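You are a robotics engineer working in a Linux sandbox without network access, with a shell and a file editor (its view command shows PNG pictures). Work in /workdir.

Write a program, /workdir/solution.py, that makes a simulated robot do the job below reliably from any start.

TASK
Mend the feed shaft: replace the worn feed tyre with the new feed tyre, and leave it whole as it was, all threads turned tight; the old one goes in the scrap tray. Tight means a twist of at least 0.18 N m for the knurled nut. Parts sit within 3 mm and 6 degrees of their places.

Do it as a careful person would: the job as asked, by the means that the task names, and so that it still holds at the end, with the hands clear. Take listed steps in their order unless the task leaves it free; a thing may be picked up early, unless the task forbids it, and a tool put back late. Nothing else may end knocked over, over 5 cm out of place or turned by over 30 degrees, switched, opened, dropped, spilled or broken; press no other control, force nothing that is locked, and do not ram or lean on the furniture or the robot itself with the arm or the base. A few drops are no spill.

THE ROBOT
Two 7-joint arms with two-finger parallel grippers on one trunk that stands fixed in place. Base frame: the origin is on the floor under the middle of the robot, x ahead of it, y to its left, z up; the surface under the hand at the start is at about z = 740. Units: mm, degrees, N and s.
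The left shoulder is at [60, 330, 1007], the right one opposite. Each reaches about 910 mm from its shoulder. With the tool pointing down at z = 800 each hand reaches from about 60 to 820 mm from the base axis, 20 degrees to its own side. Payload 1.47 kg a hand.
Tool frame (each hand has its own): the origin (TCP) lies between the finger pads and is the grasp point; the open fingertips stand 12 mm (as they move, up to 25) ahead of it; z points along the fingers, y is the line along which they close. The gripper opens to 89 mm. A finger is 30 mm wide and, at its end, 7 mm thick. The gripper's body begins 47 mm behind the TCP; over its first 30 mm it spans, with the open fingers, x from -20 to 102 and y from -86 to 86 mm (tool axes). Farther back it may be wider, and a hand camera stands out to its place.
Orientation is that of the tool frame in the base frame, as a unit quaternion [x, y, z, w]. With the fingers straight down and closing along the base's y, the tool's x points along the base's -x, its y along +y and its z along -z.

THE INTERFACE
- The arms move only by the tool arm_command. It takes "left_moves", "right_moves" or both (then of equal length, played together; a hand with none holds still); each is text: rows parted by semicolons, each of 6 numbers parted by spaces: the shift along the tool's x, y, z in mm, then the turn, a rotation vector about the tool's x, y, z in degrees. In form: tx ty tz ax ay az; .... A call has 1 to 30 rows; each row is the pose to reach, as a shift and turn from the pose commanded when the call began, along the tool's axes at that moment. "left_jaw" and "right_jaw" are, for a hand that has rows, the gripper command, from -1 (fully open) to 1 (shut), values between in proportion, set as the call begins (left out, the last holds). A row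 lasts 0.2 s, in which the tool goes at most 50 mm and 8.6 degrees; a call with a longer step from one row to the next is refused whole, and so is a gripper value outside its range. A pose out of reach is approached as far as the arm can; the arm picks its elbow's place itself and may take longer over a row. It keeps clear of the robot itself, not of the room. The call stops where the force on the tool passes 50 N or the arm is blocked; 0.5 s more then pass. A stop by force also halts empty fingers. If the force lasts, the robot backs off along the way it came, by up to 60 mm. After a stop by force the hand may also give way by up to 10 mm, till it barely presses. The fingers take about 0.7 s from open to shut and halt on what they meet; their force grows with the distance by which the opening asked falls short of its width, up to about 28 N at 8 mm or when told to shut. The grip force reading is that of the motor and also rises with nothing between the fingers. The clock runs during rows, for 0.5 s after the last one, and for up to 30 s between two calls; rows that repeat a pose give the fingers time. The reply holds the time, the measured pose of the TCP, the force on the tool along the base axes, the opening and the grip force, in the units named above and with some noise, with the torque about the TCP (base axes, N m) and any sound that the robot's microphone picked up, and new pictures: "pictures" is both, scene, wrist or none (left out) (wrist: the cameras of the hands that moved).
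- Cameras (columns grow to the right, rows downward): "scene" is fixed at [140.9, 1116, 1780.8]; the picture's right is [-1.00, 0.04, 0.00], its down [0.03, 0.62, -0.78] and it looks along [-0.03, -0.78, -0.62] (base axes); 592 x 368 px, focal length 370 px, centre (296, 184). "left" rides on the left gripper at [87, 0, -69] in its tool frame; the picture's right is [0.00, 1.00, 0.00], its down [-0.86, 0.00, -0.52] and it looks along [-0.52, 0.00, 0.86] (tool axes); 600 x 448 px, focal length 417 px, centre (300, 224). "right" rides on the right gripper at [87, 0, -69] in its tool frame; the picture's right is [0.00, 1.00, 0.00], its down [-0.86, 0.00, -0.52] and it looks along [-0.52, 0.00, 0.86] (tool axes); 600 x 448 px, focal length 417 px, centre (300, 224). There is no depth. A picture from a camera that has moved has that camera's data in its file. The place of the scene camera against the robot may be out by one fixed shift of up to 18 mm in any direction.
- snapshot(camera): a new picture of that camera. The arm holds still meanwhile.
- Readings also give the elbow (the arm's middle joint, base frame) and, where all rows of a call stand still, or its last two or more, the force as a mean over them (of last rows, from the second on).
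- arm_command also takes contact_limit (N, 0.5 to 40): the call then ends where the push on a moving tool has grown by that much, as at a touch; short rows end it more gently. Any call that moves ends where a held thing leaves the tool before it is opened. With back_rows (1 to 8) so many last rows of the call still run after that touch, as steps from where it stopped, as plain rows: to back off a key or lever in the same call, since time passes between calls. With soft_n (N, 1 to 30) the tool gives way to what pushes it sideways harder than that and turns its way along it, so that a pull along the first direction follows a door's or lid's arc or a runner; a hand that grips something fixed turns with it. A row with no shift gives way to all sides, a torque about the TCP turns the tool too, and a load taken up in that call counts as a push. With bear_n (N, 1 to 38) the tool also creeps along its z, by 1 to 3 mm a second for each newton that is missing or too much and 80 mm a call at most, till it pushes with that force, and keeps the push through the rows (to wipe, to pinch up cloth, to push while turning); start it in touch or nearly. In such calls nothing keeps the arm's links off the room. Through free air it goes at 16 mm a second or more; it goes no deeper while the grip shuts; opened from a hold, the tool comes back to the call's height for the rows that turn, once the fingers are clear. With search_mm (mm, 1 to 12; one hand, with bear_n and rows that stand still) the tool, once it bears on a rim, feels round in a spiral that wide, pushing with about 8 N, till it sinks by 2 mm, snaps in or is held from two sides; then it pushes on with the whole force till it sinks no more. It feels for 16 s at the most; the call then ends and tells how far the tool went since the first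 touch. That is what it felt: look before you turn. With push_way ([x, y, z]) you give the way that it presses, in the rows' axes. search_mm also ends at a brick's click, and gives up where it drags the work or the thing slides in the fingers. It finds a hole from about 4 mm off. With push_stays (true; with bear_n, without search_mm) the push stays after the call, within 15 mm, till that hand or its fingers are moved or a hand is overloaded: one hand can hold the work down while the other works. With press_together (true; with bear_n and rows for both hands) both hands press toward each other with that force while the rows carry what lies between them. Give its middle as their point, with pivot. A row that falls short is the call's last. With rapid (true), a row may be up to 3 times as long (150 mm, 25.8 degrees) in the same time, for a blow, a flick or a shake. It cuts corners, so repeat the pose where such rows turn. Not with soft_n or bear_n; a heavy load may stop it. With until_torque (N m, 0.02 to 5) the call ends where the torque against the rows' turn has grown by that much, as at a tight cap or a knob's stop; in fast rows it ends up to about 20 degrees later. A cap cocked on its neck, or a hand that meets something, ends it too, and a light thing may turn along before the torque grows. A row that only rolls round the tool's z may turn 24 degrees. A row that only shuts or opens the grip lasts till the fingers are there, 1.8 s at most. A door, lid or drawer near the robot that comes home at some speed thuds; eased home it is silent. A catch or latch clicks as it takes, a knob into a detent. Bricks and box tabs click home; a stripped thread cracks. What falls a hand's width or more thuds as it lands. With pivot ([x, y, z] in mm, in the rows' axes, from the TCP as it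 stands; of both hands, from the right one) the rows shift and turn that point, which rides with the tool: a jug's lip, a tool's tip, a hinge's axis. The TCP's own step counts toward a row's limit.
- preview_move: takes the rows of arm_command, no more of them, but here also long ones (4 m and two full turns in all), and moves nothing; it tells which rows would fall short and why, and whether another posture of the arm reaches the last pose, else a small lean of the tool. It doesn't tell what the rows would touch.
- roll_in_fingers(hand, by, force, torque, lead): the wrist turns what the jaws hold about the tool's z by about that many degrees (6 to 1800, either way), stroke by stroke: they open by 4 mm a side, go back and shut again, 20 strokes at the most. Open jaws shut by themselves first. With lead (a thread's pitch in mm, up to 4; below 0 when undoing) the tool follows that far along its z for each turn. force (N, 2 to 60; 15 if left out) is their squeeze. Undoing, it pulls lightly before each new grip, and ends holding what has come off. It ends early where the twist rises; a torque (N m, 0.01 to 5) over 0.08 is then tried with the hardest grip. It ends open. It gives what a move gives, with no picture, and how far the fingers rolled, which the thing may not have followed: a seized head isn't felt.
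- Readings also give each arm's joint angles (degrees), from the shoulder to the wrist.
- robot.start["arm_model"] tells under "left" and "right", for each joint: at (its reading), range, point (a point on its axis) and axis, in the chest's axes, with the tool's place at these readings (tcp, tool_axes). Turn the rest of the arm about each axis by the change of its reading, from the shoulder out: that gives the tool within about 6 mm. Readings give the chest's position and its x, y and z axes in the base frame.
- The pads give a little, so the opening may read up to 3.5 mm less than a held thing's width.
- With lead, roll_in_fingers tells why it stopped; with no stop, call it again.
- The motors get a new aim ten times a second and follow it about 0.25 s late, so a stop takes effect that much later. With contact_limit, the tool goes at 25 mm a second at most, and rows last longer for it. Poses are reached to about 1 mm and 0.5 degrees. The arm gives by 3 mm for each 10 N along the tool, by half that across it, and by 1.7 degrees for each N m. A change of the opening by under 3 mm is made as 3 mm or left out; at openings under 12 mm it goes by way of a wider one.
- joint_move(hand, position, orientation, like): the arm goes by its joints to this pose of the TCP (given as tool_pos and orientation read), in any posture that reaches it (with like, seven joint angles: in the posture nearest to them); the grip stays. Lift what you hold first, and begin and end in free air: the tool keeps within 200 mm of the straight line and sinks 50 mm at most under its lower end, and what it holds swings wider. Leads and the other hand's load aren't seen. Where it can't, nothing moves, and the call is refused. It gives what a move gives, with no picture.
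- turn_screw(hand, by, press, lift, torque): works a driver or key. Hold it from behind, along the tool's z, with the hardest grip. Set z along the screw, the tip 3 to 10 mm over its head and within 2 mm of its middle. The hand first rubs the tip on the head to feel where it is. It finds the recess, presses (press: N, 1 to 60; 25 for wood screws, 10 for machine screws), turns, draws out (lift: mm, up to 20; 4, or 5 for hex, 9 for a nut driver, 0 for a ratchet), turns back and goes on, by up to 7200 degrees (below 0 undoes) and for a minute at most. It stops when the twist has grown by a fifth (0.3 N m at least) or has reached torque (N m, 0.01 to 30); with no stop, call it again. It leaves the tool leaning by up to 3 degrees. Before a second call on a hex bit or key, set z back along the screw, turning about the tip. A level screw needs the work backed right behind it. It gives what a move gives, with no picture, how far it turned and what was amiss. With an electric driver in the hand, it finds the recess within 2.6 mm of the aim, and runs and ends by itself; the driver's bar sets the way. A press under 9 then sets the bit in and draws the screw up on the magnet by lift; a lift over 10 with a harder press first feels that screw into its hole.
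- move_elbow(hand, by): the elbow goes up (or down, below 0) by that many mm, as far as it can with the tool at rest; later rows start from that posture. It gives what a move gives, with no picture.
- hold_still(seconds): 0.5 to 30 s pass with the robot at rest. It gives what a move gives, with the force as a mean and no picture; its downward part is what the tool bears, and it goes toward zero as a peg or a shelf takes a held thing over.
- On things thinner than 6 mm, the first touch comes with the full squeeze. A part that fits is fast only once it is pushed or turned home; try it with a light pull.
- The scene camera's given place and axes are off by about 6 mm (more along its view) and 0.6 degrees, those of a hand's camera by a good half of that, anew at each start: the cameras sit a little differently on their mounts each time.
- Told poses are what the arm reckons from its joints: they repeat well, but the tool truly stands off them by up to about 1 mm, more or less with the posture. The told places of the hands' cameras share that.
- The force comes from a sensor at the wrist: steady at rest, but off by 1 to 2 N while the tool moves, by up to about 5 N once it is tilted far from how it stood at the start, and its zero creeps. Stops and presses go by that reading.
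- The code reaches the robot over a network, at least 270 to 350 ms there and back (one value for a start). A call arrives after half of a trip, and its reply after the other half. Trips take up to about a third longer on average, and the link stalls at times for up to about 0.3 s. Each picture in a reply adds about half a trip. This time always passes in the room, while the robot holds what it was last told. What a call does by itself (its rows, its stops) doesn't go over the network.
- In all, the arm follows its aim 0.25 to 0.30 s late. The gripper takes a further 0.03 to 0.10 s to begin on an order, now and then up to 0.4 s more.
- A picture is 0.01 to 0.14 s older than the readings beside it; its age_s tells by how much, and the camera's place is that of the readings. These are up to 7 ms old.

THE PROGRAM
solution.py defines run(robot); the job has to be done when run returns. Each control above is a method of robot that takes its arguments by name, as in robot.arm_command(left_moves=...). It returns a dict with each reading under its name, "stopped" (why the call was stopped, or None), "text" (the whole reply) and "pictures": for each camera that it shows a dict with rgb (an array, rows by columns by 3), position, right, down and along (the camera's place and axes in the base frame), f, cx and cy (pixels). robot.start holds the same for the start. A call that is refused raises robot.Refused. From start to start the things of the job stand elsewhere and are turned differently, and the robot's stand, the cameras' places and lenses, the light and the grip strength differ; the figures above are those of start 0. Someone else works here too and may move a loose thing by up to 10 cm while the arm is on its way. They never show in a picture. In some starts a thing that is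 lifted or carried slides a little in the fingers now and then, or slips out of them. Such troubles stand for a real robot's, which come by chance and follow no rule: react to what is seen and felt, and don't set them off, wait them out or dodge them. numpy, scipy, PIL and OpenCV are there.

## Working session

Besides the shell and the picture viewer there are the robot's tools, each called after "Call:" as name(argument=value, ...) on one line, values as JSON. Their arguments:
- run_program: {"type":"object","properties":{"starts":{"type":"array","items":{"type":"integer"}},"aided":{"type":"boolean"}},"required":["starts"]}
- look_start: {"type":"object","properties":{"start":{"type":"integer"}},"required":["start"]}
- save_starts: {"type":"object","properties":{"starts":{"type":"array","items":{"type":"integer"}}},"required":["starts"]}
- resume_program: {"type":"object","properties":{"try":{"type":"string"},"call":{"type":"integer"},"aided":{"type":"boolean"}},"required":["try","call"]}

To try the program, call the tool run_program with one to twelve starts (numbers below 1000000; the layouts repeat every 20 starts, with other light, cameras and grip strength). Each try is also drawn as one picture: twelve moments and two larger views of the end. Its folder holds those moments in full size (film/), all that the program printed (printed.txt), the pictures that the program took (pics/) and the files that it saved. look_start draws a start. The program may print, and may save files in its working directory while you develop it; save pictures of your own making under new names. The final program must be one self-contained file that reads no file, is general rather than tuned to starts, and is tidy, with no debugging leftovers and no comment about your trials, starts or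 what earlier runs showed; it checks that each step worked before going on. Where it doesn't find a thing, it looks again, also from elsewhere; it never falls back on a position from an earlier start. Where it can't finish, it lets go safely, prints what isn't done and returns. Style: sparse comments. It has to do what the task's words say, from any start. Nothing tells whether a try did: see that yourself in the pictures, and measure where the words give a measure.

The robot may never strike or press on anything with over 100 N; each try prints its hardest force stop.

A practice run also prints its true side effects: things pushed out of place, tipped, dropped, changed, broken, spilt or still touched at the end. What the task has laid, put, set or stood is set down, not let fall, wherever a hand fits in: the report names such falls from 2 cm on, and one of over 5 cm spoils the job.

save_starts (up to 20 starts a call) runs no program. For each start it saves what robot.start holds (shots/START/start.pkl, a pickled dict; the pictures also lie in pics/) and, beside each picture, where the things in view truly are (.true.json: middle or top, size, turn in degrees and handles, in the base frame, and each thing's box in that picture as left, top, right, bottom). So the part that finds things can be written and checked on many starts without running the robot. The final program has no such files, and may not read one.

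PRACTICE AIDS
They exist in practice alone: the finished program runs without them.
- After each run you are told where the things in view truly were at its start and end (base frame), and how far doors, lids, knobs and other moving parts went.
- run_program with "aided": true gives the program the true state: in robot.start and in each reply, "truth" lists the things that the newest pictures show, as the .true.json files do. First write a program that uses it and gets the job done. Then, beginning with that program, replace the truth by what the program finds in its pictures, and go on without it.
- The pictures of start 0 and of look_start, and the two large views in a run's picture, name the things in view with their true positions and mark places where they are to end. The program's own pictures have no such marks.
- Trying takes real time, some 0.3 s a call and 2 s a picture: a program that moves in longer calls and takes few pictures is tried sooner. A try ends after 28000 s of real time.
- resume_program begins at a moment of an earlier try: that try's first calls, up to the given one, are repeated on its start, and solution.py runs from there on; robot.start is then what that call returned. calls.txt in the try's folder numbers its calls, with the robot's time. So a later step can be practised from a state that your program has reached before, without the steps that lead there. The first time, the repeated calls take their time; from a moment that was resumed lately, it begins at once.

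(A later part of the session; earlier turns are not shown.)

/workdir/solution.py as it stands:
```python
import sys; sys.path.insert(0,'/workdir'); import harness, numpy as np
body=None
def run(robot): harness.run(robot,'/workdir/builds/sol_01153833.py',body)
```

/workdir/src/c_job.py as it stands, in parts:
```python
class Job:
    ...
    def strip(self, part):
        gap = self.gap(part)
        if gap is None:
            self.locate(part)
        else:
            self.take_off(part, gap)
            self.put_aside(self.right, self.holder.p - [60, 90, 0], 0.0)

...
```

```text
truly, at the start (base frame, mm): drive gear middle [605.0, -160.0, 774.0], turned -90.0 degrees; short spacer middle [605.0, -160.0, 787.0], turned -90.0 degrees; new feed tyre middle [606.0, -42.0, 752.0], turned 171.0 degrees; long spacer middle [605.0, -160.0, 831.0], turned -90.0 degrees; guide disc middle [605.0, -160.0, 850.0], turned -90.0 degrees; knurled nut middle [605.0, -160.0, 879.0], turned -90.0 degrees; worn feed tyre middle [605.0, -160.0, 806.0], turned -90.0 degrees; scrap tray inside top [695.0, -344.0, 743.0], turned -87.0 degrees; shaft holder middle [605.0, -160.0, 813.0], turned -90.0 degrees; scrap tray middle [695.0, -344.0, 754.0], turned -87.0 degrees; folder parts board middle [724.0, 277.0, 744.0], turned -97.0 degrees
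truly, at the end (base frame, mm): drive gear middle [577.0, -275.0, 775.0], turned 47.0 degrees; short spacer middle [577.0, -275.0, 788.0], turned 59.0 degrees; new feed tyre middle [606.0, -42.0, 752.0], turned 171.0 degrees; long spacer middle [578.0, -275.0, 832.0], turned 64.0 degrees; guide disc middle [578.0, -274.0, 851.0], turned 64.0 degrees; brass bush middle [578.0, -274.0, 865.0], turned 64.0 degrees; knurled nut middle [578.0, -274.0, 887.0], turned -43.0 degrees; worn feed tyre middle [578.0, -275.0, 807.0], turned 59.0 degrees; scrap tray inside top [702.0, -345.0, 743.0], turned -88.0 degrees; shaft holder middle [577.0, -274.0, 814.0], turned 46.0 degrees; scrap tray middle [702.0, -345.0, 754.0], turned -88.0 degrees; leaflet middle [887.0, -97.0, 873.0], turned -89.0 degrees; disk board middle [725.0, -370.0, 536.0], turned -90.0 degrees
he force on the tool passed its limit at 61 N (the readings are from after the stop); the commanded pose is now the measured one
  80  159.8 (10.3) r put_aside>set_down>move [579.4, -274.1, 883.9] F[-4.8, -0.6, -8.4] Tz 0.0 w26.5 q7 -7 stops so far: 13, the hardest at 82 N | stopped in row 8 (right hand): the force on the tool passed its limit at 62 N (the readings are from after the stop); the commanded pose is now the measured one
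setback: the right arm fell short of its aim: stopped in row 8 (right hand): the force on the tool passed its limit at 62 N (the readings are from after the stop); the commanded pose is now the measured one
  82  162.4 ( 9.7) r put_aside>set_down>move [579.6, -274.9, 884.6] F[-5.0, 1.8, -8.6] Tz -0.07 w26.5 q7 -7 stops so far: 14, the hardest at 82 N | stopped in row 8 (right hand): the force on the tool passed its limit at 81 N (the readings are from after the stop); the commanded pose is now the measured one
setback: the right arm fell short of its aim: stopped in row 8 (right hand): the force on the tool passed its limit at 81 N (the readings are from after the stop); the commanded pose is now the measured one
  84  166.5 (15.9) r put_aside>set_down>move [575.5, -272.0, 883.0] F[-5.4, -0.5, -8.7] Tz 0.0 w26.5 q7 61 stops so far: 15, the hardest at 82 N | stopped in row 16 (right hand): the force on the tool passed its limit at 61 N (the readings are from after the stop); the commanded pose is now the measured one
setback: the right arm fell short of its aim: stopped in row 16 (right hand): the force on the tool passed its limit at 61 N (the readings are from after the stop); the commanded pose is now the measured one
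  86  169.1 ( 9.8) r put_aside>set_down>move [575.1, -272.5, 882.7] F[-5.3, -0.7, -9.1] Tz 0.0 w26.5 q7 61 stops so far: 16, the hardest at 82 N | stopped in row 8 (right hand): the force on the tool passed its limit at 61 N (the readings are from after the stop); the commanded pose is now the measured one
setback: the right arm fell short of its aim: stopped in row 8 (right hand): the force on the tool passed its limit at 61 N (the readings are from after the stop); the commanded pose is now the measured one
not done: take off the knurled nut; take off the brass bush; take off the guide disc; take off the long spacer; put the worn feed tyre in the scrap tray; fit the new feed tyre; fit the long spacer; fit the guide disc; fit the brass bush; screw the knurled nut on tight; clear the hands
real 524 s, sim 169 s

start 16: the program ran to its end; ended at 572 s after 313 calls; force stops 0; side effects: none; picture: runs/011_start16/film.png
truly, at the start (base frame, mm): drive gear middle [605.0, -10.0, 774.0], turned -90.0 degrees; new feed tyre middle [640.0, 96.0, 752.0], turned 40.0 degrees; long spacer middle [605.0, -10.0, 831.0], turned -90.0 degrees; guide disc middle [605.0, -10.0, 850.0], turned -90.0 degrees; brass bush middle [605.0, -10.0, 864.0], turned -90.0 degrees; knurled nut middle [605.0, -10.0, 879.0], turned -90.0 degrees; worn feed tyre middle [605.0, -10.0, 806.0], turned -90.0 degrees; scrap tray inside top [702.0, -180.0, 743.0], turned -111.0 degrees
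truly, at the end (base frame, mm): drive gear middle [605.0, -10.0, 774.0], turned -91.0 degrees; new feed tyre middle [605.0, -10.0, 806.0], turned 34.0 degrees; long spacer middle [605.0, -11.0, 831.0], turned -90.0 degrees; guide disc middle [605.0, -9.0, 850.0], turned -89.0 degrees; brass bush middle [605.0, -10.0, 864.0], turned -89.0 degrees; knurled nut middle [605.0, -10.0, 879.0], turned 97.0 degrees; worn feed tyre middle [700.0, -179.0, 756.0], turned -107.0 degrees; scrap tray inside top [702.0, -180.0, 743.0], turned -111.0 degrees
9.0] F[0.7, -0.3, -0.3] Tz 0.0 w41.8 q7 -76 
 295  540.2 ( 1.0) r recover>move [604.8, -10.7, 941.7] F[0.7, -0.1, -0.4] Tz -0.01 w41.8 q7 -74 
 296  543.5 ( 2.0) r visit_holder>look_from>move [604.6, -9.9, 941.5] F[0.7, -0.3, -0.6] Tz -0.01 w60.5 q7 -147 
 297 look#78 right visit_holder>look_from>look
       * holder [604.42  -9.58 740.1 ] 179.56 [0.96 0.95]
       * gap knurled nut 0.64 0.89
 298  545.8 ( 1.1) r screw_on>surround>move [604.2, -10.0, 929.3] F[0.6, -0.2, -0.3] Tz -0.01 w43.6 q7 -147 
 299 look#79 right screw_on>surround>look
       * holder [604.4  -9.6 740.1] 179.52 [0.96 0.95]
 300  548.0 ( 1.0) r screw_on>surround>move [604.4, -9.4, 899.4] F[0.6, 0.1, 0.2] Tz 0.0 w43.6 q7 -148 
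 301  549.4 ( 0.9) r run_down>wind>roll [604.7, -9.9, 899.5] F[0.4, -0.7, -0.3] Tz -0.02 w39.6 q7 -154 
 302 look#80 right run_down>wind>look
       * holder [605.51  -9.66 740.1 ] 179.56 [0.96 0.95]
       * gap knurled nut -0.19 0.85
 303  551.2 ( 0.8) r run_down>wind>move [605.8, -9.7, 899.2] F[0.6, -0.1, -0.4] Tz 0.0 w39.6 q7 -154 
 304  552.9 ( 3.6) r screw_on>run_down>roll [605.9, -10.1, 898.7] F[-0.7, -0.9, 0.2] Tz -0.26 w27.4 q7 -145 stopped in row 4 (right hand): the torque grew by the amount asked; the commanded pose is now the measured one
 305  554.2 ( 3.1) r screw_on>tighten>jaw [606.3, -10.1, 898.9] F[0.6, -0.2, -0.5] Tz -0.01 w40.3 q7 -146 
 306  556.2 ( 1.2) r tighten>wind>roll [606.3, -10.3, 899.0] F[0.9, -0.2, -0.3] Tz -0.01 w40.3 q7 -94 
 307 look#81 right tighten>wind>look [guide disc [605.0, -9.0, 850.0] tilt 0 yaw -89.0]
       * holder [604.7   -9.83 740.1 ] 179.13 [0.93 0.91]
       * gap knurled nut 0.18 0.86
 308  557.9 ( 0.8) r tighten>wind>move [604.5, -9.5, 898.9] F[0.5, -0.3, -0.2] Tz -0.01 w40.3 q7 -94 
 309  561.7 ( 9.1) r screw_on>tighten>roll [604.6, -9.8, 898.5] F[0.2, 0.6, -0.5] Tz -0.3 w27.4 q7 -77 stopped in row 12 (right hand): the torque grew by the amount asked; the commanded pose is now the measured one
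       * twist 0.29
 310  563.2 ( 3.2) r screw_on>tighten>jaw [604.7, -9.7, 898.5] F[0.6, -0.1, -0.5] Tz -0.01 w40.0 q7 -78 
 311  566.3 ( 1.9) r visit_holder>look_from>move [604.8, -9.0, 942.0] F[0.4, -0.1, -0.7] Tz 0.0 w60.1 q7 -147 
 312 look#82 right visit_holder>look_from>look
       * holder [604.44  -9.54 740.1 ] 179.24 [0.95 0.94]
       * gap knurled nut 0.72 0.88
 313  571.8 ( 2.8) r withdraw>park>move [254.7, -522.5, 1080.0] F[0.6, 0.0, -0.3] Tz -0.01 w60.1 q7 -107 
the feed shaft is mended
real 839 s, sim 572 s

start 19: the program ran to its end; ended at 448 s after 245 calls; force stops 0; side effects: none; picture: runs/011_start19/film.png
truly, at the start (base frame, mm): drive gear middle [555.0, -160.0, 774.0], turned -90.0 degrees; new feed tyre middle [603.0, 145.0, 757.0], turned -163.0 degrees; long spacer middle [555.0, -160.0, 831.0], turned -90.0 degrees; guide disc middle [555.0, -160.0, 850.0], turned -90.0 degrees; brass bush middle [555.0, -160.0, 864.0], turned -90.0 degrees; knurled nut middle [555.0, -160.0, 879.0], turned -90.0 degrees; worn feed tyre middle [555.0, -160.0, 806.0], turned -90.0 degrees; scrap tray inside top [638.0, -337.0, 743.0], turned -109.0 degrees; shaft holder middle [555.0, -160.0, 813.0], turned -90.0 degrees; scrap tray middle [638.0, -337.0, 754.0], turned -109.0 degrees
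truly, at the end (base frame, mm): new feed tyre middle [603.0, 145.0, 757.0], turned -163.0 degrees; worn feed tyre middle [637.0, -333.0, 756.0], turned -110.0 degrees
new feed tyre is no longer where it was
 228  414.4 ( 0.7) l recover>jaw [608.4, 137.6, 831.9] F[0.0, -0.3, -0.1] Tz -0.02 w72.8 q7 -30 
 229  416.5 ( 1.2) l recover>move [607.8, 137.1, 941.9] F[-0.1, -0.4, -0.2] Tz -0.02 w72.8 q7 -35 
 230  420.2 ( 1.8) l use>park>move [249.5, 519.5, 1080.6] F[-0.1, -0.1, -0.1] Tz 0.0 w72.8 q7 -67 
 231  426.0 ( 3.2) r locate>look_from>move [559.1, 100.5, 940.5] F[0.0, 0.2, -0.2] Tz -0.02 w70.4 q7 -140 
 232 look#57 right locate>look_from>look [brass thumb nut [585.0, 190.0, 540.0] tilt 0 yaw -90.0] [brass thumb nut [585.0, 240.0, 540.0] tilt 0 yaw -90.0]
       * located new feed tyre [600.97 144.53 758.27] 18.05 0.94
 233 preview right hand would fall short: row 3, 4, 5, 6, 7 (row 3: the arm is stretched; short by 10.0 mm and 37.0 degrees; another posture of
 234 preview right hand would fall short: row 2, 3 (row 2: the arm is stretched; short by 20.0 mm and 27.0 degrees; another posture of the arm 
 235 preview right hand would fall short: row 5, 6, 7 (row 5: the arm is stretched; short by 10.0 mm and 253.0 degrees; another posture of the 
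 236 preview right hand would fall short: row 2, 3 (row 2: the arm is stretched; short by 20.0 mm and 27.0 degrees; another posture of the arm 
 237  432.4 ( 2.3) r use>park>move [249.1, -520.8, 1078.9] F[0.2, 0.1, -0.4] Tz -0.01 w70.4 q7 -111 
 238  435.7 ( 1.7) l locate>look_from>move [601.3, 144.7, 941.5] F[0.6, 0.1, -0.6] Tz -0.01 w70.0 q7 -102 
 239 look#58 left locate>look_from>look [brass thumb nut [585.0, 190.0, 540.0] tilt 0 yaw -90.0] [brass thumb nut [585.0, 240.0, 540.0] tilt 0 yaw -90.0]
       * located new feed tyre [607.63 144.94 754.47] 17.72 0.94
 241  440.3 ( 2.0) l shift>pick>move [607.9, 136.2, 831.6] F[-0.2, -0.6, -0.5] Tz -0.02 w58.8 q7 -28 
 242 look#59 left shift>pick>look [brass thumb nut [585.0, 190.0, 540.0] tilt 0 yaw -90.0] [brass thumb nut [585.0, 240.0, 540.0] tilt 0 yaw -90.0]
       * close new feed tyre [608.24 145.19 752.66] 17.88 0.17 0.94
setback: the new feed tyre is no longer where it was
 243  442.2 ( 0.7) l withdraw>recover>jaw [607.8, 136.5, 831.7] F[-0.2, -0.4, -0.4] Tz -0.02 w72.8 q7 -28 
 244  444.3 ( 1.1) l withdraw>recover>move [608.1, 137.4, 941.7] F[0.2, 0.2, -0.5] Tz 0.02 w72.8 q7 -33 
 245  448.0 ( 1.8) l withdraw>park>move [249.1, 520.4, 1079.2] F[-0.3, 0.0, -0.2] Tz -0.01 w72.8 q7 -60 
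not done: fit the new feed tyre; fit the long spacer; fit the guide disc; fit the brass bush; screw the knurled nut on tight
real 560 s, sim 448 s
```

```bash
cd /workdir && for s in 9 15; do echo == $s; grep -n 'take_off>close_on>jaw' runs/011_start$s/printed.txt | head -1 | cut -d: -f1 | { read n; sed -n "$((n-9)),$((n+8))p" runs/011_start$s/printed.txt | cut -c1-210; }; done; echo; echo pulls; grep -h -B1 'take_off>unscrew>move' runs/011_start*/printed.txt runs/009_start*/printed.txt | grep -o 'unscrew>.*Tz [-0-9.]*' | cut -c1-80 | paste - - 
```

```text
== 9
  42   89.0 (18.9) r take_off>unscrew>roll [504.0, -9.4, 905.9] F[3.4, -2.2, -0.3] Tz -0.03 w27.2 q7 -132 
  43   90.1 ( 7.5) r take_off>unscrew>move [503.6, -9.3, 906.0] F[4.1, -1.7, -3.0] Tz -0.02 w27.2 q7 -132 
  44   94.8 ( 8.2) r unscrew>wind>roll [503.0, -8.0, 908.4] F[0.3, 0.0, -0.1] Tz 0.01 w40.3 q7 134 
  45 look#13 right unscrew>wind>look [knurled nut [505.0, -10.0, 885.0] tilt 0 yaw -164.0]
       * holder [503.25  -8.81 740.64] 179.99 [0.76 0.95]
       * gap knurled nut 6.77 0.76
  46   96.5 ( 0.8) r unscrew>wind>move [503.1, -8.5, 905.9] F[0.4, -0.1, 0.0] Tz 0.0 w40.3 q7 134 
  47  100.7 (18.0) r take_off>unscrew>roll [504.5, -9.7, 907.5] F[2.7, -2.0, 2.0] Tz -0.03 w27.2 q7 -133 
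  48  101.8 ( 7.1) r take_off>unscrew>move [504.4, -9.6, 907.5] F[3.6, -1.3, -1.6] Tz -0.02 w27.2 q7 -133 
  49  102.9 ( 5.1) r take_off>close_on>jaw [504.4, -9.6, 907.5] F[3.5, -1.0, -1.4] Tz -0.03 w27.2 q7 -133 
  50 look#14 right take_off>close_on>look [knurled nut [505.0, -10.0, 886.0] tilt 0 yaw 125.0]
  51  104.9 ( 7.9) r strip>take_off>move [501.8, -10.7, 927.0] F[-0.6, -1.3, -16.2] Tz 0.01 w27.2 q7 -132 
  52 look#15 right strip>take_off>look [drive gear [503.0, -11.0, 793.0] tilt 0 yaw -91.0] [long spacer [503.0, -11.0, 850.0] tilt 0 yaw -91.0] [guide disc [503.0, -11.0, 869.0] tilt 0 yaw -91.0] [brass bush [5
       * in hand knurled nut [ 0.9   0.78 20.09] [-0.28  0.72  0.63] 0.19 0.88
  54  108.5 (13.6) r put_aside>set_down>move [442.0, -122.2, 901.7] F[-3.2, -4.1, -5.7] Tz 0.04 w26.9 q7 -140 stops so far: 1, the hardest at 52 N | stopped in row 9 (right hand): the force on the tool passed i
setback: the right arm fell short of its aim: stopped in row 9 (right hand): the force on the tool passed its limit at 52 N (the readings are from after the stop); the commanded pose is now the measured one
  56  110.9 (11.6) r put_aside>set_down>move [446.0, -120.9, 881.8] F[-5.7, -2.6, -2.7] Tz 0.07 w26.3 q7 -141 stops so far: 2, the hardest at 67 N | stopped in row 7 (right hand): the force on the tool passed i
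setback: the right arm fell short of its aim: stopped in row 7 (right hand): the force on the tool passed its limit at 67 N (the readings are from after the stop); the commanded pose is now the measured one
== 15
  43   93.7 ( 0.8) r unscrew>wind>move [605.0, -159.3, 902.6] F[0.1, -0.2, -0.1] Tz 0.0 w40.2 q7 138 
  44   97.5 (14.5) r take_off>unscrew>roll [606.3, -161.5, 903.9] F[1.8, -3.2, -0.3] Tz -0.03 w28.5 q7 -138 
  45  101.3 ( 5.1) r unscrew>wind>roll [605.3, -159.2, 903.7] F[0.2, -0.2, -0.1] Tz 0.0 w40.6 q7 138 
  46 look#13 right unscrew>wind>look [knurled nut [605.0, -160.0, 885.0] tilt 0 yaw -134.0]
       * holder [ 605.41 -160.91  740.74] 179.22 [0.74 0.9 ]
       * gap knurled nut 6.51 0.9
  47  102.9 ( 0.8) r unscrew>wind>move [605.2, -161.4, 905.9] F[-0.1, -0.2, -0.3] Tz 0.0 w40.6 q7 138 
  48  106.7 (14.4) r take_off>unscrew>roll [605.2, -161.3, 907.3] F[-0.3, -0.3, 2.4] Tz -0.03 w28.5 q7 -138 
  49  107.8 ( 4.3) r take_off>unscrew>move [605.2, -161.2, 907.3] F[0.7, 0.0, -1.8] Tz 0.02 w28.5 q7 -138 
  50  108.8 ( 5.1) r take_off>close_on>jaw [605.1, -161.2, 907.3] F[-0.1, -0.7, -2.8] Tz -0.02 w28.5 q7 -138 
  51 look#14 right take_off>close_on>look [knurled nut [605.0, -160.0, 886.0] tilt 0 yaw 159.0]
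  52  111.5 (10.1) r strip>take_off>move [605.5, -161.1, 929.9] F[-0.1, -0.1, -17.5] Tz -0.01 w28.5 q7 -139 
  53 look#15 right strip>take_off>look [drive gear [605.0, -160.0, 796.0] tilt 0 yaw -89.0] [short spacer [605.0, -160.0, 809.0] tilt 0 yaw -89.0] [long spacer [605.0, -160.0, 852.0] tilt 0 yaw -89.0] [guide di
       * in hand knurled nut [ 0.13  0.55 20.66] [-0.03  0.09  1.2 ] 0.08 0.86
  55  114.8 (12.3) r put_aside>set_down>move [549.5, -276.9, 903.6] F[-0.5, -0.3, -16.8] Tz 0.01 w26.9 q7 -130 stops so far: 1, the hardest at 56 N | stopped in row 9 (right hand): the force on the tool passed 
setback: the right arm fell short of its aim: stopped in row 9 (right hand): the force on the tool passed its limit at 56 N (the readings are from after the stop); the commanded pose is now the measured one
  57  117.1 (10.7) r put_aside>set_down>move [554.6, -280.8, 890.8] F[-0.8, -0.6, -16.1] Tz 0.0 w26.9 q7 -129 stops so far: 2, the hardest at 56 N | stopped in row 6 (right hand): the force on the tool passed i
setback: the right arm fell short of its aim: stopped in row 6 (right hand): the force on the tool passed its limit at 52 N (the readings are from after the stop); the commanded pose is now the measured one

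pulls
unscrew>roll [505.6, -109.9, 906.5] F[0.2, -1.0, -0.7] Tz 0.01	unscrew>move [505.0, -109.9, 908.6] F[1.7, -1.1, -0.4] Tz 0.01
unscrew>roll [605.2, -161.3, 907.3] F[-0.3, -0.3, 2.4] Tz -0.03	unscrew>move [605.2, -161.2, 907.3] F[0.7, 0.0, -1.8] Tz 0.02
unscrew>roll [604.8, -9.5, 906.0] F[0.0, -3.0, 0.6] Tz -0.03	unscrew>move [604.8, -9.5, 906.0] F[1.1, -2.6, -2.6] Tz -0.01
unscrew>roll [604.8, -9.5, 907.1] F[1.5, -2.7, 0.2] Tz 0.01	unscrew>move [604.8, -9.4, 908.4] F[0.7, -2.6, -0.9] Tz 0.0
unscrew>roll [552.9, -158.4, 906.1] F[3.3, 2.4, -0.6] Tz -0.03	unscrew>move [552.5, -158.4, 906.2] F[3.9, 2.2, -4.4] Tz -0.01
unscrew>roll [553.8, -159.0, 906.5] F[0.0, 0.0, 0.5] Tz 0.03	unscrew>move [553.8, -159.0, 906.5] F[1.0, 0.3, -2.4] Tz 0.03
unscrew>roll [553.0, -158.3, 908.1] F[3.2, 2.0, 0.2] Tz -0.02	unscrew>move [552.5, -158.2, 908.3] F[4.0, 0.7, -3.5] Tz 0.03
unscrew>roll [552.5, -158.6, 908.8] F[2.1, 1.9, 0.1] Tz 0.0	unscrew>move [552.8, -158.8, 911.5] F[0.3, 0.8, -0.3] Tz 0.01
unscrew>roll [604.8, -9.7, 906.9] F[0.1, 2.2, 0.0] Tz -0.03	unscrew>move [604.8, -9.7, 906.9] F[1.8, 3.5, -2.9] Tz 0.0
unscrew>roll [605.3, -9.5, 906.4] F[0.5, -3.1, 0.2] Tz -0.01	unscrew>move [604.9, -9.6, 907.8] F[2.6, -2.4, -0.8] Tz 0.0
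unscrew>roll [554.5, -10.0, 906.1] F[0.0, 1.0, 0.0] Tz -0.01	unscrew>move [554.5, -10.0, 906.1] F[0.7, 0.8, -2.4] Tz 0.03
unscrew>roll [554.6, -9.9, 906.7] F[1.3, 2.6, -0.2] Tz -0.02	unscrew>move [554.6, -9.9, 906.7] F[2.5, 3.5, -3.4] Tz 0.02
unscrew>roll [554.4, -10.1, 907.1] F[0.3, 0.7, -0.3] Tz 0.0	unscrew>move [554.4, -10.4, 909.6] F[0.0, 0.3, -1.1] Tz 0.01
unscrew>roll [554.7, -60.1, 905.4] F[3.6, -0.3, -0.7] Tz -0.03	unscrew>move [554.8, -60.0, 905.4] F[3.0, 0.0, -3.4] Tz 0.01
unscrew>roll [553.8, -59.6, 905.7] F[-0.1, 0.1, 0.5] Tz 0.0	unscrew>move [554.1, -60.3, 908.9] F[0.2, 0.0, -0.7] Tz 0.0
unscrew>roll [606.0, -159.5, 905.8] F[-3.6, -0.6, 0.1] Tz 0.0	unscrew>move [606.3, -159.2, 908.0] F[-2.1, 0.0, -0.8] Tz 0.01
unscrew>roll [603.5, -108.5, 906.6] F[1.5, 2.4, -0.1] Tz 0.0	unscrew>move [603.4, -108.6, 906.7] F[3.2, 2.7, -3.5] Tz 0.0
unscrew>roll [603.5, -109.1, 907.3] F[1.0, 3.2, 0.2] Tz 0.0	unscrew>move [603.3, -108.9, 908.6] F[1.9, 3.9, -1.1] Tz 0.01
unscrew>roll [505.4, -109.6, 905.1] F[-1.8, 1.0, 0.1] Tz 0.0	unscrew>move [505.4, -109.6, 905.1] F[-2.3, 1.1, -3.4] Tz 0.02
unscrew>roll [505.2, -109.6, 906.7] F[-4.0, -1.1, 0.2] Tz -0.02	unscrew>move [505.2, -109.6, 906.7] F[-3.0, 0.3, -3.4] Tz -0.02
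unscrew>roll [505.8, -109.8, 908.2] F[-0.5, 0.8, 0.0] Tz 0.01	unscrew>move [505.8, -110.1, 909.9] F[-0.2, -0.2, -0.6] Tz 0.01
unscrew>roll [605.1, -10.0, 906.2] F[2.3, -1.9, 0.1] Tz -0.03	unscrew>move [605.0, -10.0, 906.2] F[3.1, -1.6, -2.8] Tz -0.02
unscrew>roll [604.5, -9.5, 906.6] F[-0.2, 0.1, 0.0] Tz -0.01	unscrew>move [604.4, -10.0, 909.4] F[-0.1, 0.2, -0.4] Tz 0.0
unscrew>roll [504.0, -9.4, 905.9] F[3.4, -2.2, -0.3] Tz -0.03	unscrew>move [503.6, -9.3, 906.0] F[4.1, -1.7, -3.0] Tz -0.02
unscrew>roll [504.5, -9.7, 907.5] F[2.7, -2.0, 2.0] Tz -0.03	unscrew>move [504.4, -9.6, 907.5] F[3.6, -1.3, -1.6] Tz -0.02
unscrew>roll [604.4, 40.2, 906.8] F[-0.1, 0.2, 0.2] Tz 0.01	unscrew>move [604.5, 40.5, 909.4] F[-0.1, 0.2, -0.7] Tz -0.01
unscrew>roll [604.7, -9.7, 907.6] F[-2.9, 1.8, 1.0] Tz -0.03	unscrew>move [604.8, -9.7, 907.6] F[-1.1, 2.7, -2.0] Tz -0.03
unscrew>roll [605.3, -10.2, 908.1] F[0.1, 0.1, -0.1] Tz -0.01	unscrew>move [605.5, -10.2, 910.3] F[0.1, -0.1, -0.4] Tz -0.01
unscrew>roll [605.4, -159.4, 906.3] F[-2.1, 2.7, -2.0] Tz -0.02	unscrew>move [605.4, -159.4, 906.3] F[-0.9, 2.6, -5.5] Tz -0.01
unscrew>roll [606.3, -160.1, 908.1] F[0.0, 0.2, -0.5] Tz 0.0	unscrew>move [606.7, -159.9, 909.2] F[0.0, 0.2, -0.5] Tz 0.0
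unscrew>roll [603.3, -109.2, 906.9] F[1.0, 1.8, -0.2] Tz 0.0	unscrew>move [603.5, -109.5, 908.5] F[0.7, 2.2, -0.7] Tz 0.0
```

```bash
cd /workdir && for s in 1 2 3 4 5 6 7 8 16 19; do echo == $s; grep -E 'setback|RIM|heard|leaves|left the' runs/011_start$s/printed.txt | cut -c1-220 | uniq -c | head -6; done
```

```text
== 1
      1 setback: the right arm fell short of its aim: out of reach
      1 setback: the new feed tyre isn't on its seat
      1  216  370.9 ( 2.1) r fit>thread_on>move [403.8, -142.1, 943.5] F[0.2, 0.2, 0.1] Tz 0.0 w0.0 q7 -136 heard: thud | stopped in row 7 (right hand): the held thing left the tool; the commanded pose is now the measured one
      1 setback: the brass bush slipped out of the fingers
      1 setback: the knurled nut doesn't get tight
== 2
      1  129  228.6 ( 2.5) r fit>thread_on>move [599.5, 70.6, 932.9] F[0.1, -1.0, 0.1] Tz 0.03 w0.0 q7 -129 heard: thud | stopped in row 11 (right hand): the held thing left the tool; the commanded pose is now the measured one
      1 setback: the new feed tyre slipped out of the fingers
      8 setback: the knurled nut doesn't get tight
== 3
      2 setback: the new feed tyre isn't on its seat
      1  201  353.4 ( 2.6) r fit>thread_on>move [534.2, -15.2, 944.1] F[0.1, 0.5, 0.0] Tz 0.0 w0.0 q7 -148 heard: thud | stopped in row 10 (right hand): the held thing left the tool; the commanded pose is now the measured one
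      1 setback: the guide disc slipped out of the fingers
      7 setback: neither hand can get at the guide disc
== 4
      1  204  345.5 ( 2.5) r fit>thread_on>move [498.4, -148.6, 944.3] F[-0.3, 0.1, 0.6] Tz 0.0 w0.0 q7 -141 heard: thud | stopped in row 8 (right hand): the held thing left the tool; the commanded pose is now the measured one
      1 setback: the knurled nut slipped out of the fingers
      1  205  347.0 ( 1.1) r visit_holder>look_from>move [554.8, -60.6, 941.5] F[0.1, -0.3, 0.2] Tz 0.01 w60.0 q7 -148 heard: thud, thud
      4 setback: the knurled nut isn't seen clearly
      1 setback: the fingers missed the knurled nut
      2 setback: the knurled nut isn't seen clearly
== 5
      1   60  129.3 ( 2.6) r put_aside>set_down>move [529.6, -264.4, 879.2] F[0.3, 0.3, -0.1] Tz 0.01 w0.0 q7 -133 heard: thud | stopped in row 9 (right hand): the held thing left the tool; the commanded pose is now the measured
      1 setback: the knurled nut slipped out of the fingers
      1   61  130.6 ( 1.2) r recover>jaw [530.1, -264.3, 879.0] F[-0.1, 0.2, -0.2] Tz 0.01 w14.0 q7 -133 heard: thud, thud
      1        * RIM [ -0.26  -0.27 158.95]
      1 setback: the brass bush isn't on its seat
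      8 setback: the knurled nut isn't seen clearly
== 6
      1 setback: the new feed tyre is no longer where it was
      1        * RIM [ -0.05   0.04 153.15]
      2 setback: the knurled nut doesn't get tight
== 7
      1        * RIM [  0.38  -0.43 156.9 ]
      8 setback: the knurled nut doesn't get tight
== 8
      1        * RIM [  0.09  -0.19 157.83]
      3 setback: the knurled nut doesn't get tight
== 16
      2 setback: the new feed tyre isn't on its seat
      1 setback: the brass bush isn't on its seat
      1 setback: the knurled nut doesn't get tight
== 19
      8 setback: the new feed tyre is no longer where it was
```

```bash
cd /workdir && f() { grep -m1 -B$3 -A$4 "$2" runs/011_start$1/printed.txt | sed 's/ ([ 0-9.]*) / /; s/; the commanded pose.*//' | cut -c1-175; echo; }; f 1 'fell short' 3 0; f 1 "isn't on its seat" 9 0; f 16 "isn't on its seat" 8 0; grep 'gap worn\|gap brass' runs/011_start16/printed.txt; f 5 "isn't on its seat" 5 0;  grep 'gap brass' runs/011_start5/printed.txt; f 7 RIM 7 3;  f 8 RIM 7 3; f 6 'no longer' 3 0
```

```text
 119 look#33 right locate>look_from>look [worn feed tyre [601.0, -268.0, 756.0] tilt 0 yaw -94.0]
       * located worn feed tyre [ 601.78 -268.77  752.  ] 0.0 0.77
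 120  216.8 r locate>look_from>move [539.7, 65.6, 941.0] F[0.6, -0.1, 0.2] Tz 0.0 w69.9 q7 -109 right hand out of reach, approached as far as the arm can: row 8 (row 8: joint 
setback: the right arm fell short of its aim: out of reach

       * lowered new feed tyre 76.3
 148  265.0 r fit>slide_down>press [498.3, -108.8, 901.2] F[1.3, -0.8, 1.9] Tz 0.0 w37.5 q7 -96 
 149  266.3 r fit>slide_down>move [498.3, -108.8, 901.2] F[2.2, -0.3, -0.5] Tz -0.01 w37.5 q7 -96 TOUCH row 2 (
       * lowered new feed tyre 76.3
 150  267.6 r slide_down>release>jaw [497.9, -108.8, 900.9] F[1.0, -0.1, -1.0] Tz 0.0 w52.8 q7 -96 
 151  269.8 r visit_holder>look_from>move [505.3, -109.9, 941.3] F[0.3, -0.1, -0.1] Tz -0.01 w60.0 q7 -143 
 152 look#42 right visit_holder>look_from>look [new feed tyre [504.0, -110.0, 883.0] tilt 0 yaw 91.0]
       * holder [ 505.78 -110.    740.03] 179.99 [0.48 0.87]
       * gap new feed tyre 75.15 0.88
setback: the new feed tyre isn't on its seat

 138  260.5 r fit>slide_down>press [598.0, -8.1, 901.4] F[1.3, -1.3, 0.6] Tz 0.05 w38.2 q7 -130 
 139  262.0 r fit>slide_down>move [597.9, -8.1, 901.4] F[0.9, -1.1, 0.6] Tz 0.05 w38.2 q7 -130 TOUCH row 2 (
       * lowered new feed tyre 76.7
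 140  263.3 r slide_down>release>jaw [597.9, -8.1, 901.3] F[0.9, -0.6, 0.0] Tz 0.05 w52.9 q7 -130 
 141  265.3 r visit_holder>look_from>move [604.7, -8.2, 942.0] F[0.3, 0.0, -0.4] Tz 0.01 w60.1 q7 -150 
 142 look#38 right visit_holder>look_from>look [new feed tyre [604.0, -9.0, 883.0] tilt 0 yaw 34.0]
       * holder [604.14  -9.38 740.1 ] 179.68 [0.47 0.86]
       * gap new feed tyre 77.43 0.95
setback: the new feed tyre isn't on its seat

       * gap brass bush -0.65 0.76
       * gap worn feed tyre -0.77 0.78
       * gap brass bush 1.44 0.72
       * gap brass bush 0.06 0.78
 218  391.8 r slide_down>release>jaw [606.9, -160.1, 897.4] F[0.1, -0.4, 0.3] Tz -0.01 w34.0 q7 -124 
 219  393.2 r visit_holder>look_from>move [606.0, -160.2, 942.6] F[-0.2, 0.1, 0.3] Tz -0.01 w60.0 q7 -126 
 220 look#60 right visit_holder>look_from>look [brass bush [606.0, -160.0, 878.0] tilt 0 yaw -92.0]
       * holder [ 606.03 -160.02  739.19] 0.92 [0.86 0.95]
       * gap brass bush 14.27 0.82
setback: the brass bush isn't on its seat

       * gap brass bush -0.8 0.73
       * gap brass bush 14.27 0.82
       * gap brass bush 14.24 0.82
       * gap brass bush 0.3 0.7
       * in hand new feed tyre [ 4.29 -0.69 18.51] [-0.21 -0.36  0.53] 0.03 0.87
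       * holder [ 504.61 -109.89  740.92] -179.71 [0.77 0.93]
 131  233.3 r fit>thread_on>move [497.0, -109.1, 921.4] F[0.3, -0.4, 1.7] Tz 0.03 w37.4 q7 -80 
 132  234.4 r fit>thread_on>move [498.1, -108.0, 921.4] F[0.4, -0.6, 1.6] Tz 0.05 w37.4 q7 -80 
 133  235.5 r fit>thread_on>move [498.2, -108.2, 921.5] F[0.6, -0.6, 1.5] Tz 0.05 w37.4 q7 -80 
 134  236.5 r fit>thread_on>move [497.0, -109.0, 921.2] F[0.6, -0.6, 1.3] Tz 0.04 w37.4 q7 -80 
 135  238.4 r fit>thread_on>move [498.1, -108.8, 917.5] F[0.8, -0.6, 1.5] Tz 0.05 w37.4 q7 -80 TOUCH row 5 (
       * RIM [  0.38  -0.43 156.9 ]
 136  247.7 r fit>thread_on>press [499.7, -108.4, 843.5] F[0.5, -0.4, 1.3] Tz 0.02 w37.4 q7 -73 the right tool went since the first touch: [1.8, 0.2, -74.1]
 137  249.8 r fit>slide_down>move [500.1, -108.4, 825.1] F[0.8, -0.9, 2.3] Tz 0.06 w37.4 q7 -71 TOUCH row 5 (
       * lowered new feed tyre -0.54

       * in hand new feed tyre [ 2.57  0.3  18.58] [-0.1   0.13 -0.75] 0.51 0.88
 129  244.9 r fit>thread_on>move [596.4, -8.1, 930.8] F[-0.9, 0.2, -0.1] Tz -0.03 w38.5 q7 -133 
 130 look#37 right fit>thread_on>look [new feed tyre [603.0, -10.0, 913.0] tilt 1 yaw -107.0]
       * in hand new feed tyre [ 2.56  0.03 19.07] [-0.02 -0.27  0.49] 0.38 0.85
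       * holder [604.62  -9.42 740.05] 179.44 [0.73 0.93]
 131  246.8 r fit>thread_on>move [597.0, -8.3, 920.6] F[-0.4, -0.3, -0.4] Tz 0.01 w38.5 q7 -133 
 132  248.7 r fit>thread_on>move [597.3, -8.2, 916.4] F[-0.7, -0.1, 0.3] Tz 0.01 w38.5 q7 -134 TOUCH row 5 (
       * RIM [  0.09  -0.19 157.83]
 133  254.1 r fit>thread_on>press [598.0, -8.1, 900.1] F[0.1, -0.5, 0.5] Tz 0.0 w38.5 q7 -132 the right tool went since the first touch: [0.6, -0.2, -16.1] | stopped in row 2 
 134  255.5 r fit>slide_down>move [597.9, -8.2, 900.1] F[-0.4, -0.4, 0.5] Tz 0.0 w38.5 q7 -132 TOUCH row 2 (
       * lowered new feed tyre 75.68

 124  226.2 r fetch>pick>move [629.1, -0.8, 822.0] F[0.4, -0.3, -1.0] Tz 0.03 w59.3 q7 -140 
 125 look#35 right fetch>pick>look [new feed tyre [585.0, 29.0, 752.0] tilt 0 yaw 136.0]
       * close new feed tyre [635.27  -2.64 752.  ] 0.0 0.0 0.96
setback: the new feed tyre is no longer where it was
```

```bash
cd /workdir && for s in 1 2 3; do echo == $s; grep -A14 'slipped out' runs/011_start$s/printed.txt | grep -E 'located|look#.*\[' | cut -c1-190; done; echo; echo in-hand changes over 1.5 mm; grep -h 'in hand' runs/011_start*/printed.txt | python3 -c "
import sys,re,numpy as np
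n=0
for l in sys.stdin:
    v=re.findall(r'\[([^\]]*)\]',l); d=np.array(v[1].split(),float); n+=1
    if np.linalg.norm(d)>2 or float(l.split()[-2])>1.5: print(l.strip())
print(n)"; echo; grep -h 'lowered' runs/011_start*/printed.txt | awk '$NF>2.5' | sort | uniq -c; grep -h 'lowered' runs/011_start*/printed.txt | wc -l; grep -h calibration runs/011_start*/printed.txt | cut -c8-
```

```text
== 1
 218 look#60 right visit_holder>look_from>look [brass bush [394.0, -143.0, 747.0] tilt 0 yaw -83.0]
       * located brass bush [ 393.97 -142.88  747.5 ] 0.0 0.97
== 2
 133 look#37 right visit_holder>look_from>look [new feed tyre [601.0, 124.0, 752.0] tilt 0 yaw 85.0]
== 3
 203 look#55 right visit_holder>look_from>look [guide disc [491.0, -35.0, 746.0] tilt 0 yaw 27.0]
       * located guide disc [491.06 -34.54 746.5 ] 0.0 0.99

in-hand changes over 1.5 mm
* in hand guide disc [-0.37 -0.05 18.21] [-0.05  0.06 -2.38] 0.1 0.9
* in hand new feed tyre [ 4.5  -0.33 17.98] [ 0.58 -0.86 -2.06] 0.13 0.84
136

      1        * lowered brass bush 11.62
      4        * lowered brass bush 13.62
      1        * lowered brass bush 14.54
      1        * lowered guide disc 26.44
      1        * lowered guide disc 26.75
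      1        * lowered guide disc 26.8
      1        * lowered guide disc 27.17
      1        * lowered long spacer 51.78
      2        * lowered long spacer 52.04
      1        * lowered long spacer 52.19
      1        * lowered long spacer 52.69
      1        * lowered long spacer 52.75
      1        * lowered new feed tyre 2.8
      1        * lowered new feed tyre 75.14
      1        * lowered new feed tyre 75.68
      2        * lowered new feed tyre 76.29
      2        * lowered new feed tyre 76.3
      3        * lowered new feed tyre 76.35
      1        * lowered new feed tyre 76.43
      4        * lowered new feed tyre 76.48
      1        * lowered new feed tyre 76.56
      3        * lowered new feed tyre 76.7
      1        * lowered new feed tyre 76.73
      1        * lowered new feed tyre 76.75
      1        * lowered new feed tyre 77.72
      4        * lowered new feed tyre 78.13
      1        * lowered new feed tyre 8.12
82
* calibration right [ 1.51 -3.79  3.71  0.14 -0.03 -0.22] [ 505.11 -110.03  740.03] [0.82 0.75 0.8  0.81]
* calibration right [-2.11  1.02  6.46 -0.04 -0.07  0.18] [ 605.23 -160.82  740.74] [0.84 0.78 0.82 0.81]
* calibration right [-1.53  0.83 -0.21  0.17 -0.07 -0.02] [604.93  -9.68 740.1 ] [0.8  0.78 0.8  0.81]
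* calibration right [-3.15 -0.2  -0.36  0.06 -0.21  0.18] [ 553.87 -159.56  741.12] [0.83 0.76 0.8  0.8 ]
* calibration left [-3.55  1.58  2.75  0.29 -0.36  0.32] [ 552.86 -159.21  741.11] [0.73 0.73]
* calibration right [ 0.45 -1.25  1.09 -0.07 -0.28 -0.08] [605.77  -9.68 740.35] [0.81 0.82 0.84 0.84]
* calibration right [-2.12 -0.69  5.5   0.05  0.08 -0.01] [554.94  -9.73 740.48] [0.8  0.81 0.83 0.81]
* calibration left [ 1.47  1.27 -4.45 -0.1   0.36 -0.19] [555.01  -9.89 740.45] [0.83 0.83]
* calibration right [-0.86 -1.45  0.07 -0.12  0.27 -0.18] [555.12 -60.27 739.8 ] [0.8  0.76 0.82 0.84]
* calibration left [ 0.56  3.28 -7.05  0.07  0.24  0.02] [555.1  -60.35 739.75] [0.78 0.78]
* calibration right [-2.19  2.26  3.42 -0.09  0.38 -0.53] [ 606.36 -159.77  739.19] [0.8  0.73 0.8  0.8 ]
* calibration left [ 0.05 -1.67 -0.7   0.34 -0.01 -0.25] [ 606.32 -159.81  739.2 ] [0.82 0.84]
* calibration right [-3.23  0.18 -5.4  -0.21  0.16  0.  ] [ 604.63 -109.64  739.73] [0.8  0.84 0.77 0.79]
* calibration right [-0.97 -0.2  -1.58  0.41 -0.28 -0.27] [ 505.45 -110.39  740.92] [0.81 0.81 0.86 0.83]
* calibration right [ 0.52 -0.6   7.94 -0.01 -0.16  0.3 ] [604.9   -9.66 740.05] [0.81 0.82 0.81 0.82]
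* calibration right [ 0.24 -2.8  -1.21 -0.36 -0.   -0.02] [503.65  -9.33 740.64] [0.82 0.8  0.8  0.83]
```

```bash
cd /workdir && ls && cat build.sh && cat harness.py && wc -l src/*.py
```

```text
__pycache__
aided1.py
build.sh
builds
col.py
dims.py
exp1.py
fitgeo.py
harness.py
lay.py
lib0.py
logsheet.py
mont.py
ov.py
pics
runs
sheet.py
short.py
shots
sol_cur.py
solution.py
src
src_v1
start0
t1.py
t2.py
t3.py
v
vis.py
#!/bin/bash
# build.sh: joins the sources and points solution.py at them through the harness
cd /workdir; mkdir -p builds; n=$(date +%d%H%M%S); cat src/a_vision.py src/b_arm.py src/c_job.py > builds/sol_$n.py; cp builds/sol_$n.py sol_cur.py
python3 -m pyflakes sol_cur.py 2>/dev/null; python3 -c "import sol_cur"
{ echo "import sys; sys.path.insert(0,'/workdir'); import harness, numpy as np"; if [ -n "$1" ]; then cat $1; else echo "body=None"; fi; echo "def run(robot): harness.run(robot,'/workdir/builds/sol_$n.py',body)"; } > solution.py
# development wrapper: logs calls, pictures and (if aided) the truth
import sys,pickle,time,traceback,importlib.util,numpy as np
np.set_printoptions(suppress=True,linewidth=250,precision=2)
def load(path):
    sp=importlib.util.spec_from_file_location('sol',path); m=importlib.util.module_from_spec(sp); sp.loader.exec_module(m); return m
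class Wrap:
    def __init__(s,r):
        s._r=r; s.start=r.start; s.Refused=r.Refused; s.log=[]; s.last=dict(r.start); s.n=0; s.job=None; s.states={}; s.T={}
    def __getattr__(s,name):
        def call(**kw):
            t=time.time(); out=getattr(s._r,name)(**kw); s.n+=1
            fr=[f.name for f in traceback.extract_stack()[:-1] if 'sol_' in f.filename and f.name not in('run','attempt','command','<genexpr>','<lambda>')]
            tag='>'.join(fr[-3:])
            if name=='snapshot':
                h=kw['camera']; s.log.append(dict(n=s.n,tag=f'{s.n} '+'>'.join(fr[-3:-1]),hand=h,pic=out['pictures'][h],pos=s.last[h+'_tool_pos'],quat=s.last[h+'_orientation'],w=s.last[h+'_grip_width'],truth=out.get('truth'),mount=getattr(s.job,h).mount.copy(),white=getattr(s.job,h).white,holder=s.job.holder and tuple(s.job.holder),stack=[p.name for p in s.job.stack],held=getattr(s.job,h).held and (getattr(s.job,h).held.name,tuple(getattr(s.job,h).grip))))
                ch=''
                for t_ in out.get('truth') or []:
                    if 'centre' in t_:
                        v=(t_['centre'],t_.get('tilt'),t_['yaw'] if 'holder' in t_['name'] else None)
                        if s.T.get(t_['name'])!=v and t_['name'] in s.T: ch+=f" [{t_['name']} {v[0]} tilt {v[1]} yaw {t_['yaw']}]"
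                        s.T[t_['name']]=v
                print(f'{s.n:4d} look#{len(s.log)-1} {h} {tag}{ch}')
            elif name=='preview_move':
                if 'fall short' in out['text']: print(f'{s.n:4d} preview {out["text"][:130]}')
            else:
                s.last.update(out); h='left' if 'left_moves' in kw or kw.get('hand')=='left' else 'right'
                ex=' | '.join(l for l in out['text'].split('\n') if not l.startswith(('left_','right_','chest','t:','right joints','left joints')))
                if 'as much as was asked' in ex and 'force' in ex: ex='TOUCH '+ex[11:18]+(' heard' if 'heard' in ex else '')
                print(f"{s.n:4d} {out['t']:6.1f} ({time.time()-t:4.1f}) {h[0]} {tag} {out[h+'_tool_pos']} F{out[h+'_wrist_force']} Tz {out[h+'_wrist_torque'][2]} w{out[h+'_grip_width']} q7 {out[h+'_joint angles'][6]:.0f} {ex[:260]}")
            return out
        return call
def make(robot,path):
    m=load(path); w=Wrap(robot)
    def note(*a):
        if len(a)==2 and isinstance(a[1],dict): return
        print('       *',*[np.round(x,2) if isinstance(x,(float,list,np.floating)) else x for x in a])
    m.note=note
    init=m.Job.__init__
    def init2(self,*a): w.job=self; init(self,*a)
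    m.Job.__init__=init2
    return m,w
def run(robot,path,body=None):
    m,w=make(robot,path); t0=time.time()
    try: (body or (lambda m,w:m.run(w)))(m,w)
    except Exception: traceback.print_exc(file=sys.stdout)
    pickle.dump(w.log,open('log.pkl','wb')); print('real %.0f s, sim %.0f s'%(time.time()-t0,w.last['t']))
  492 src/a_vision.py
  196 src/b_arm.py
  549 src/c_job.py
 1237 total
```

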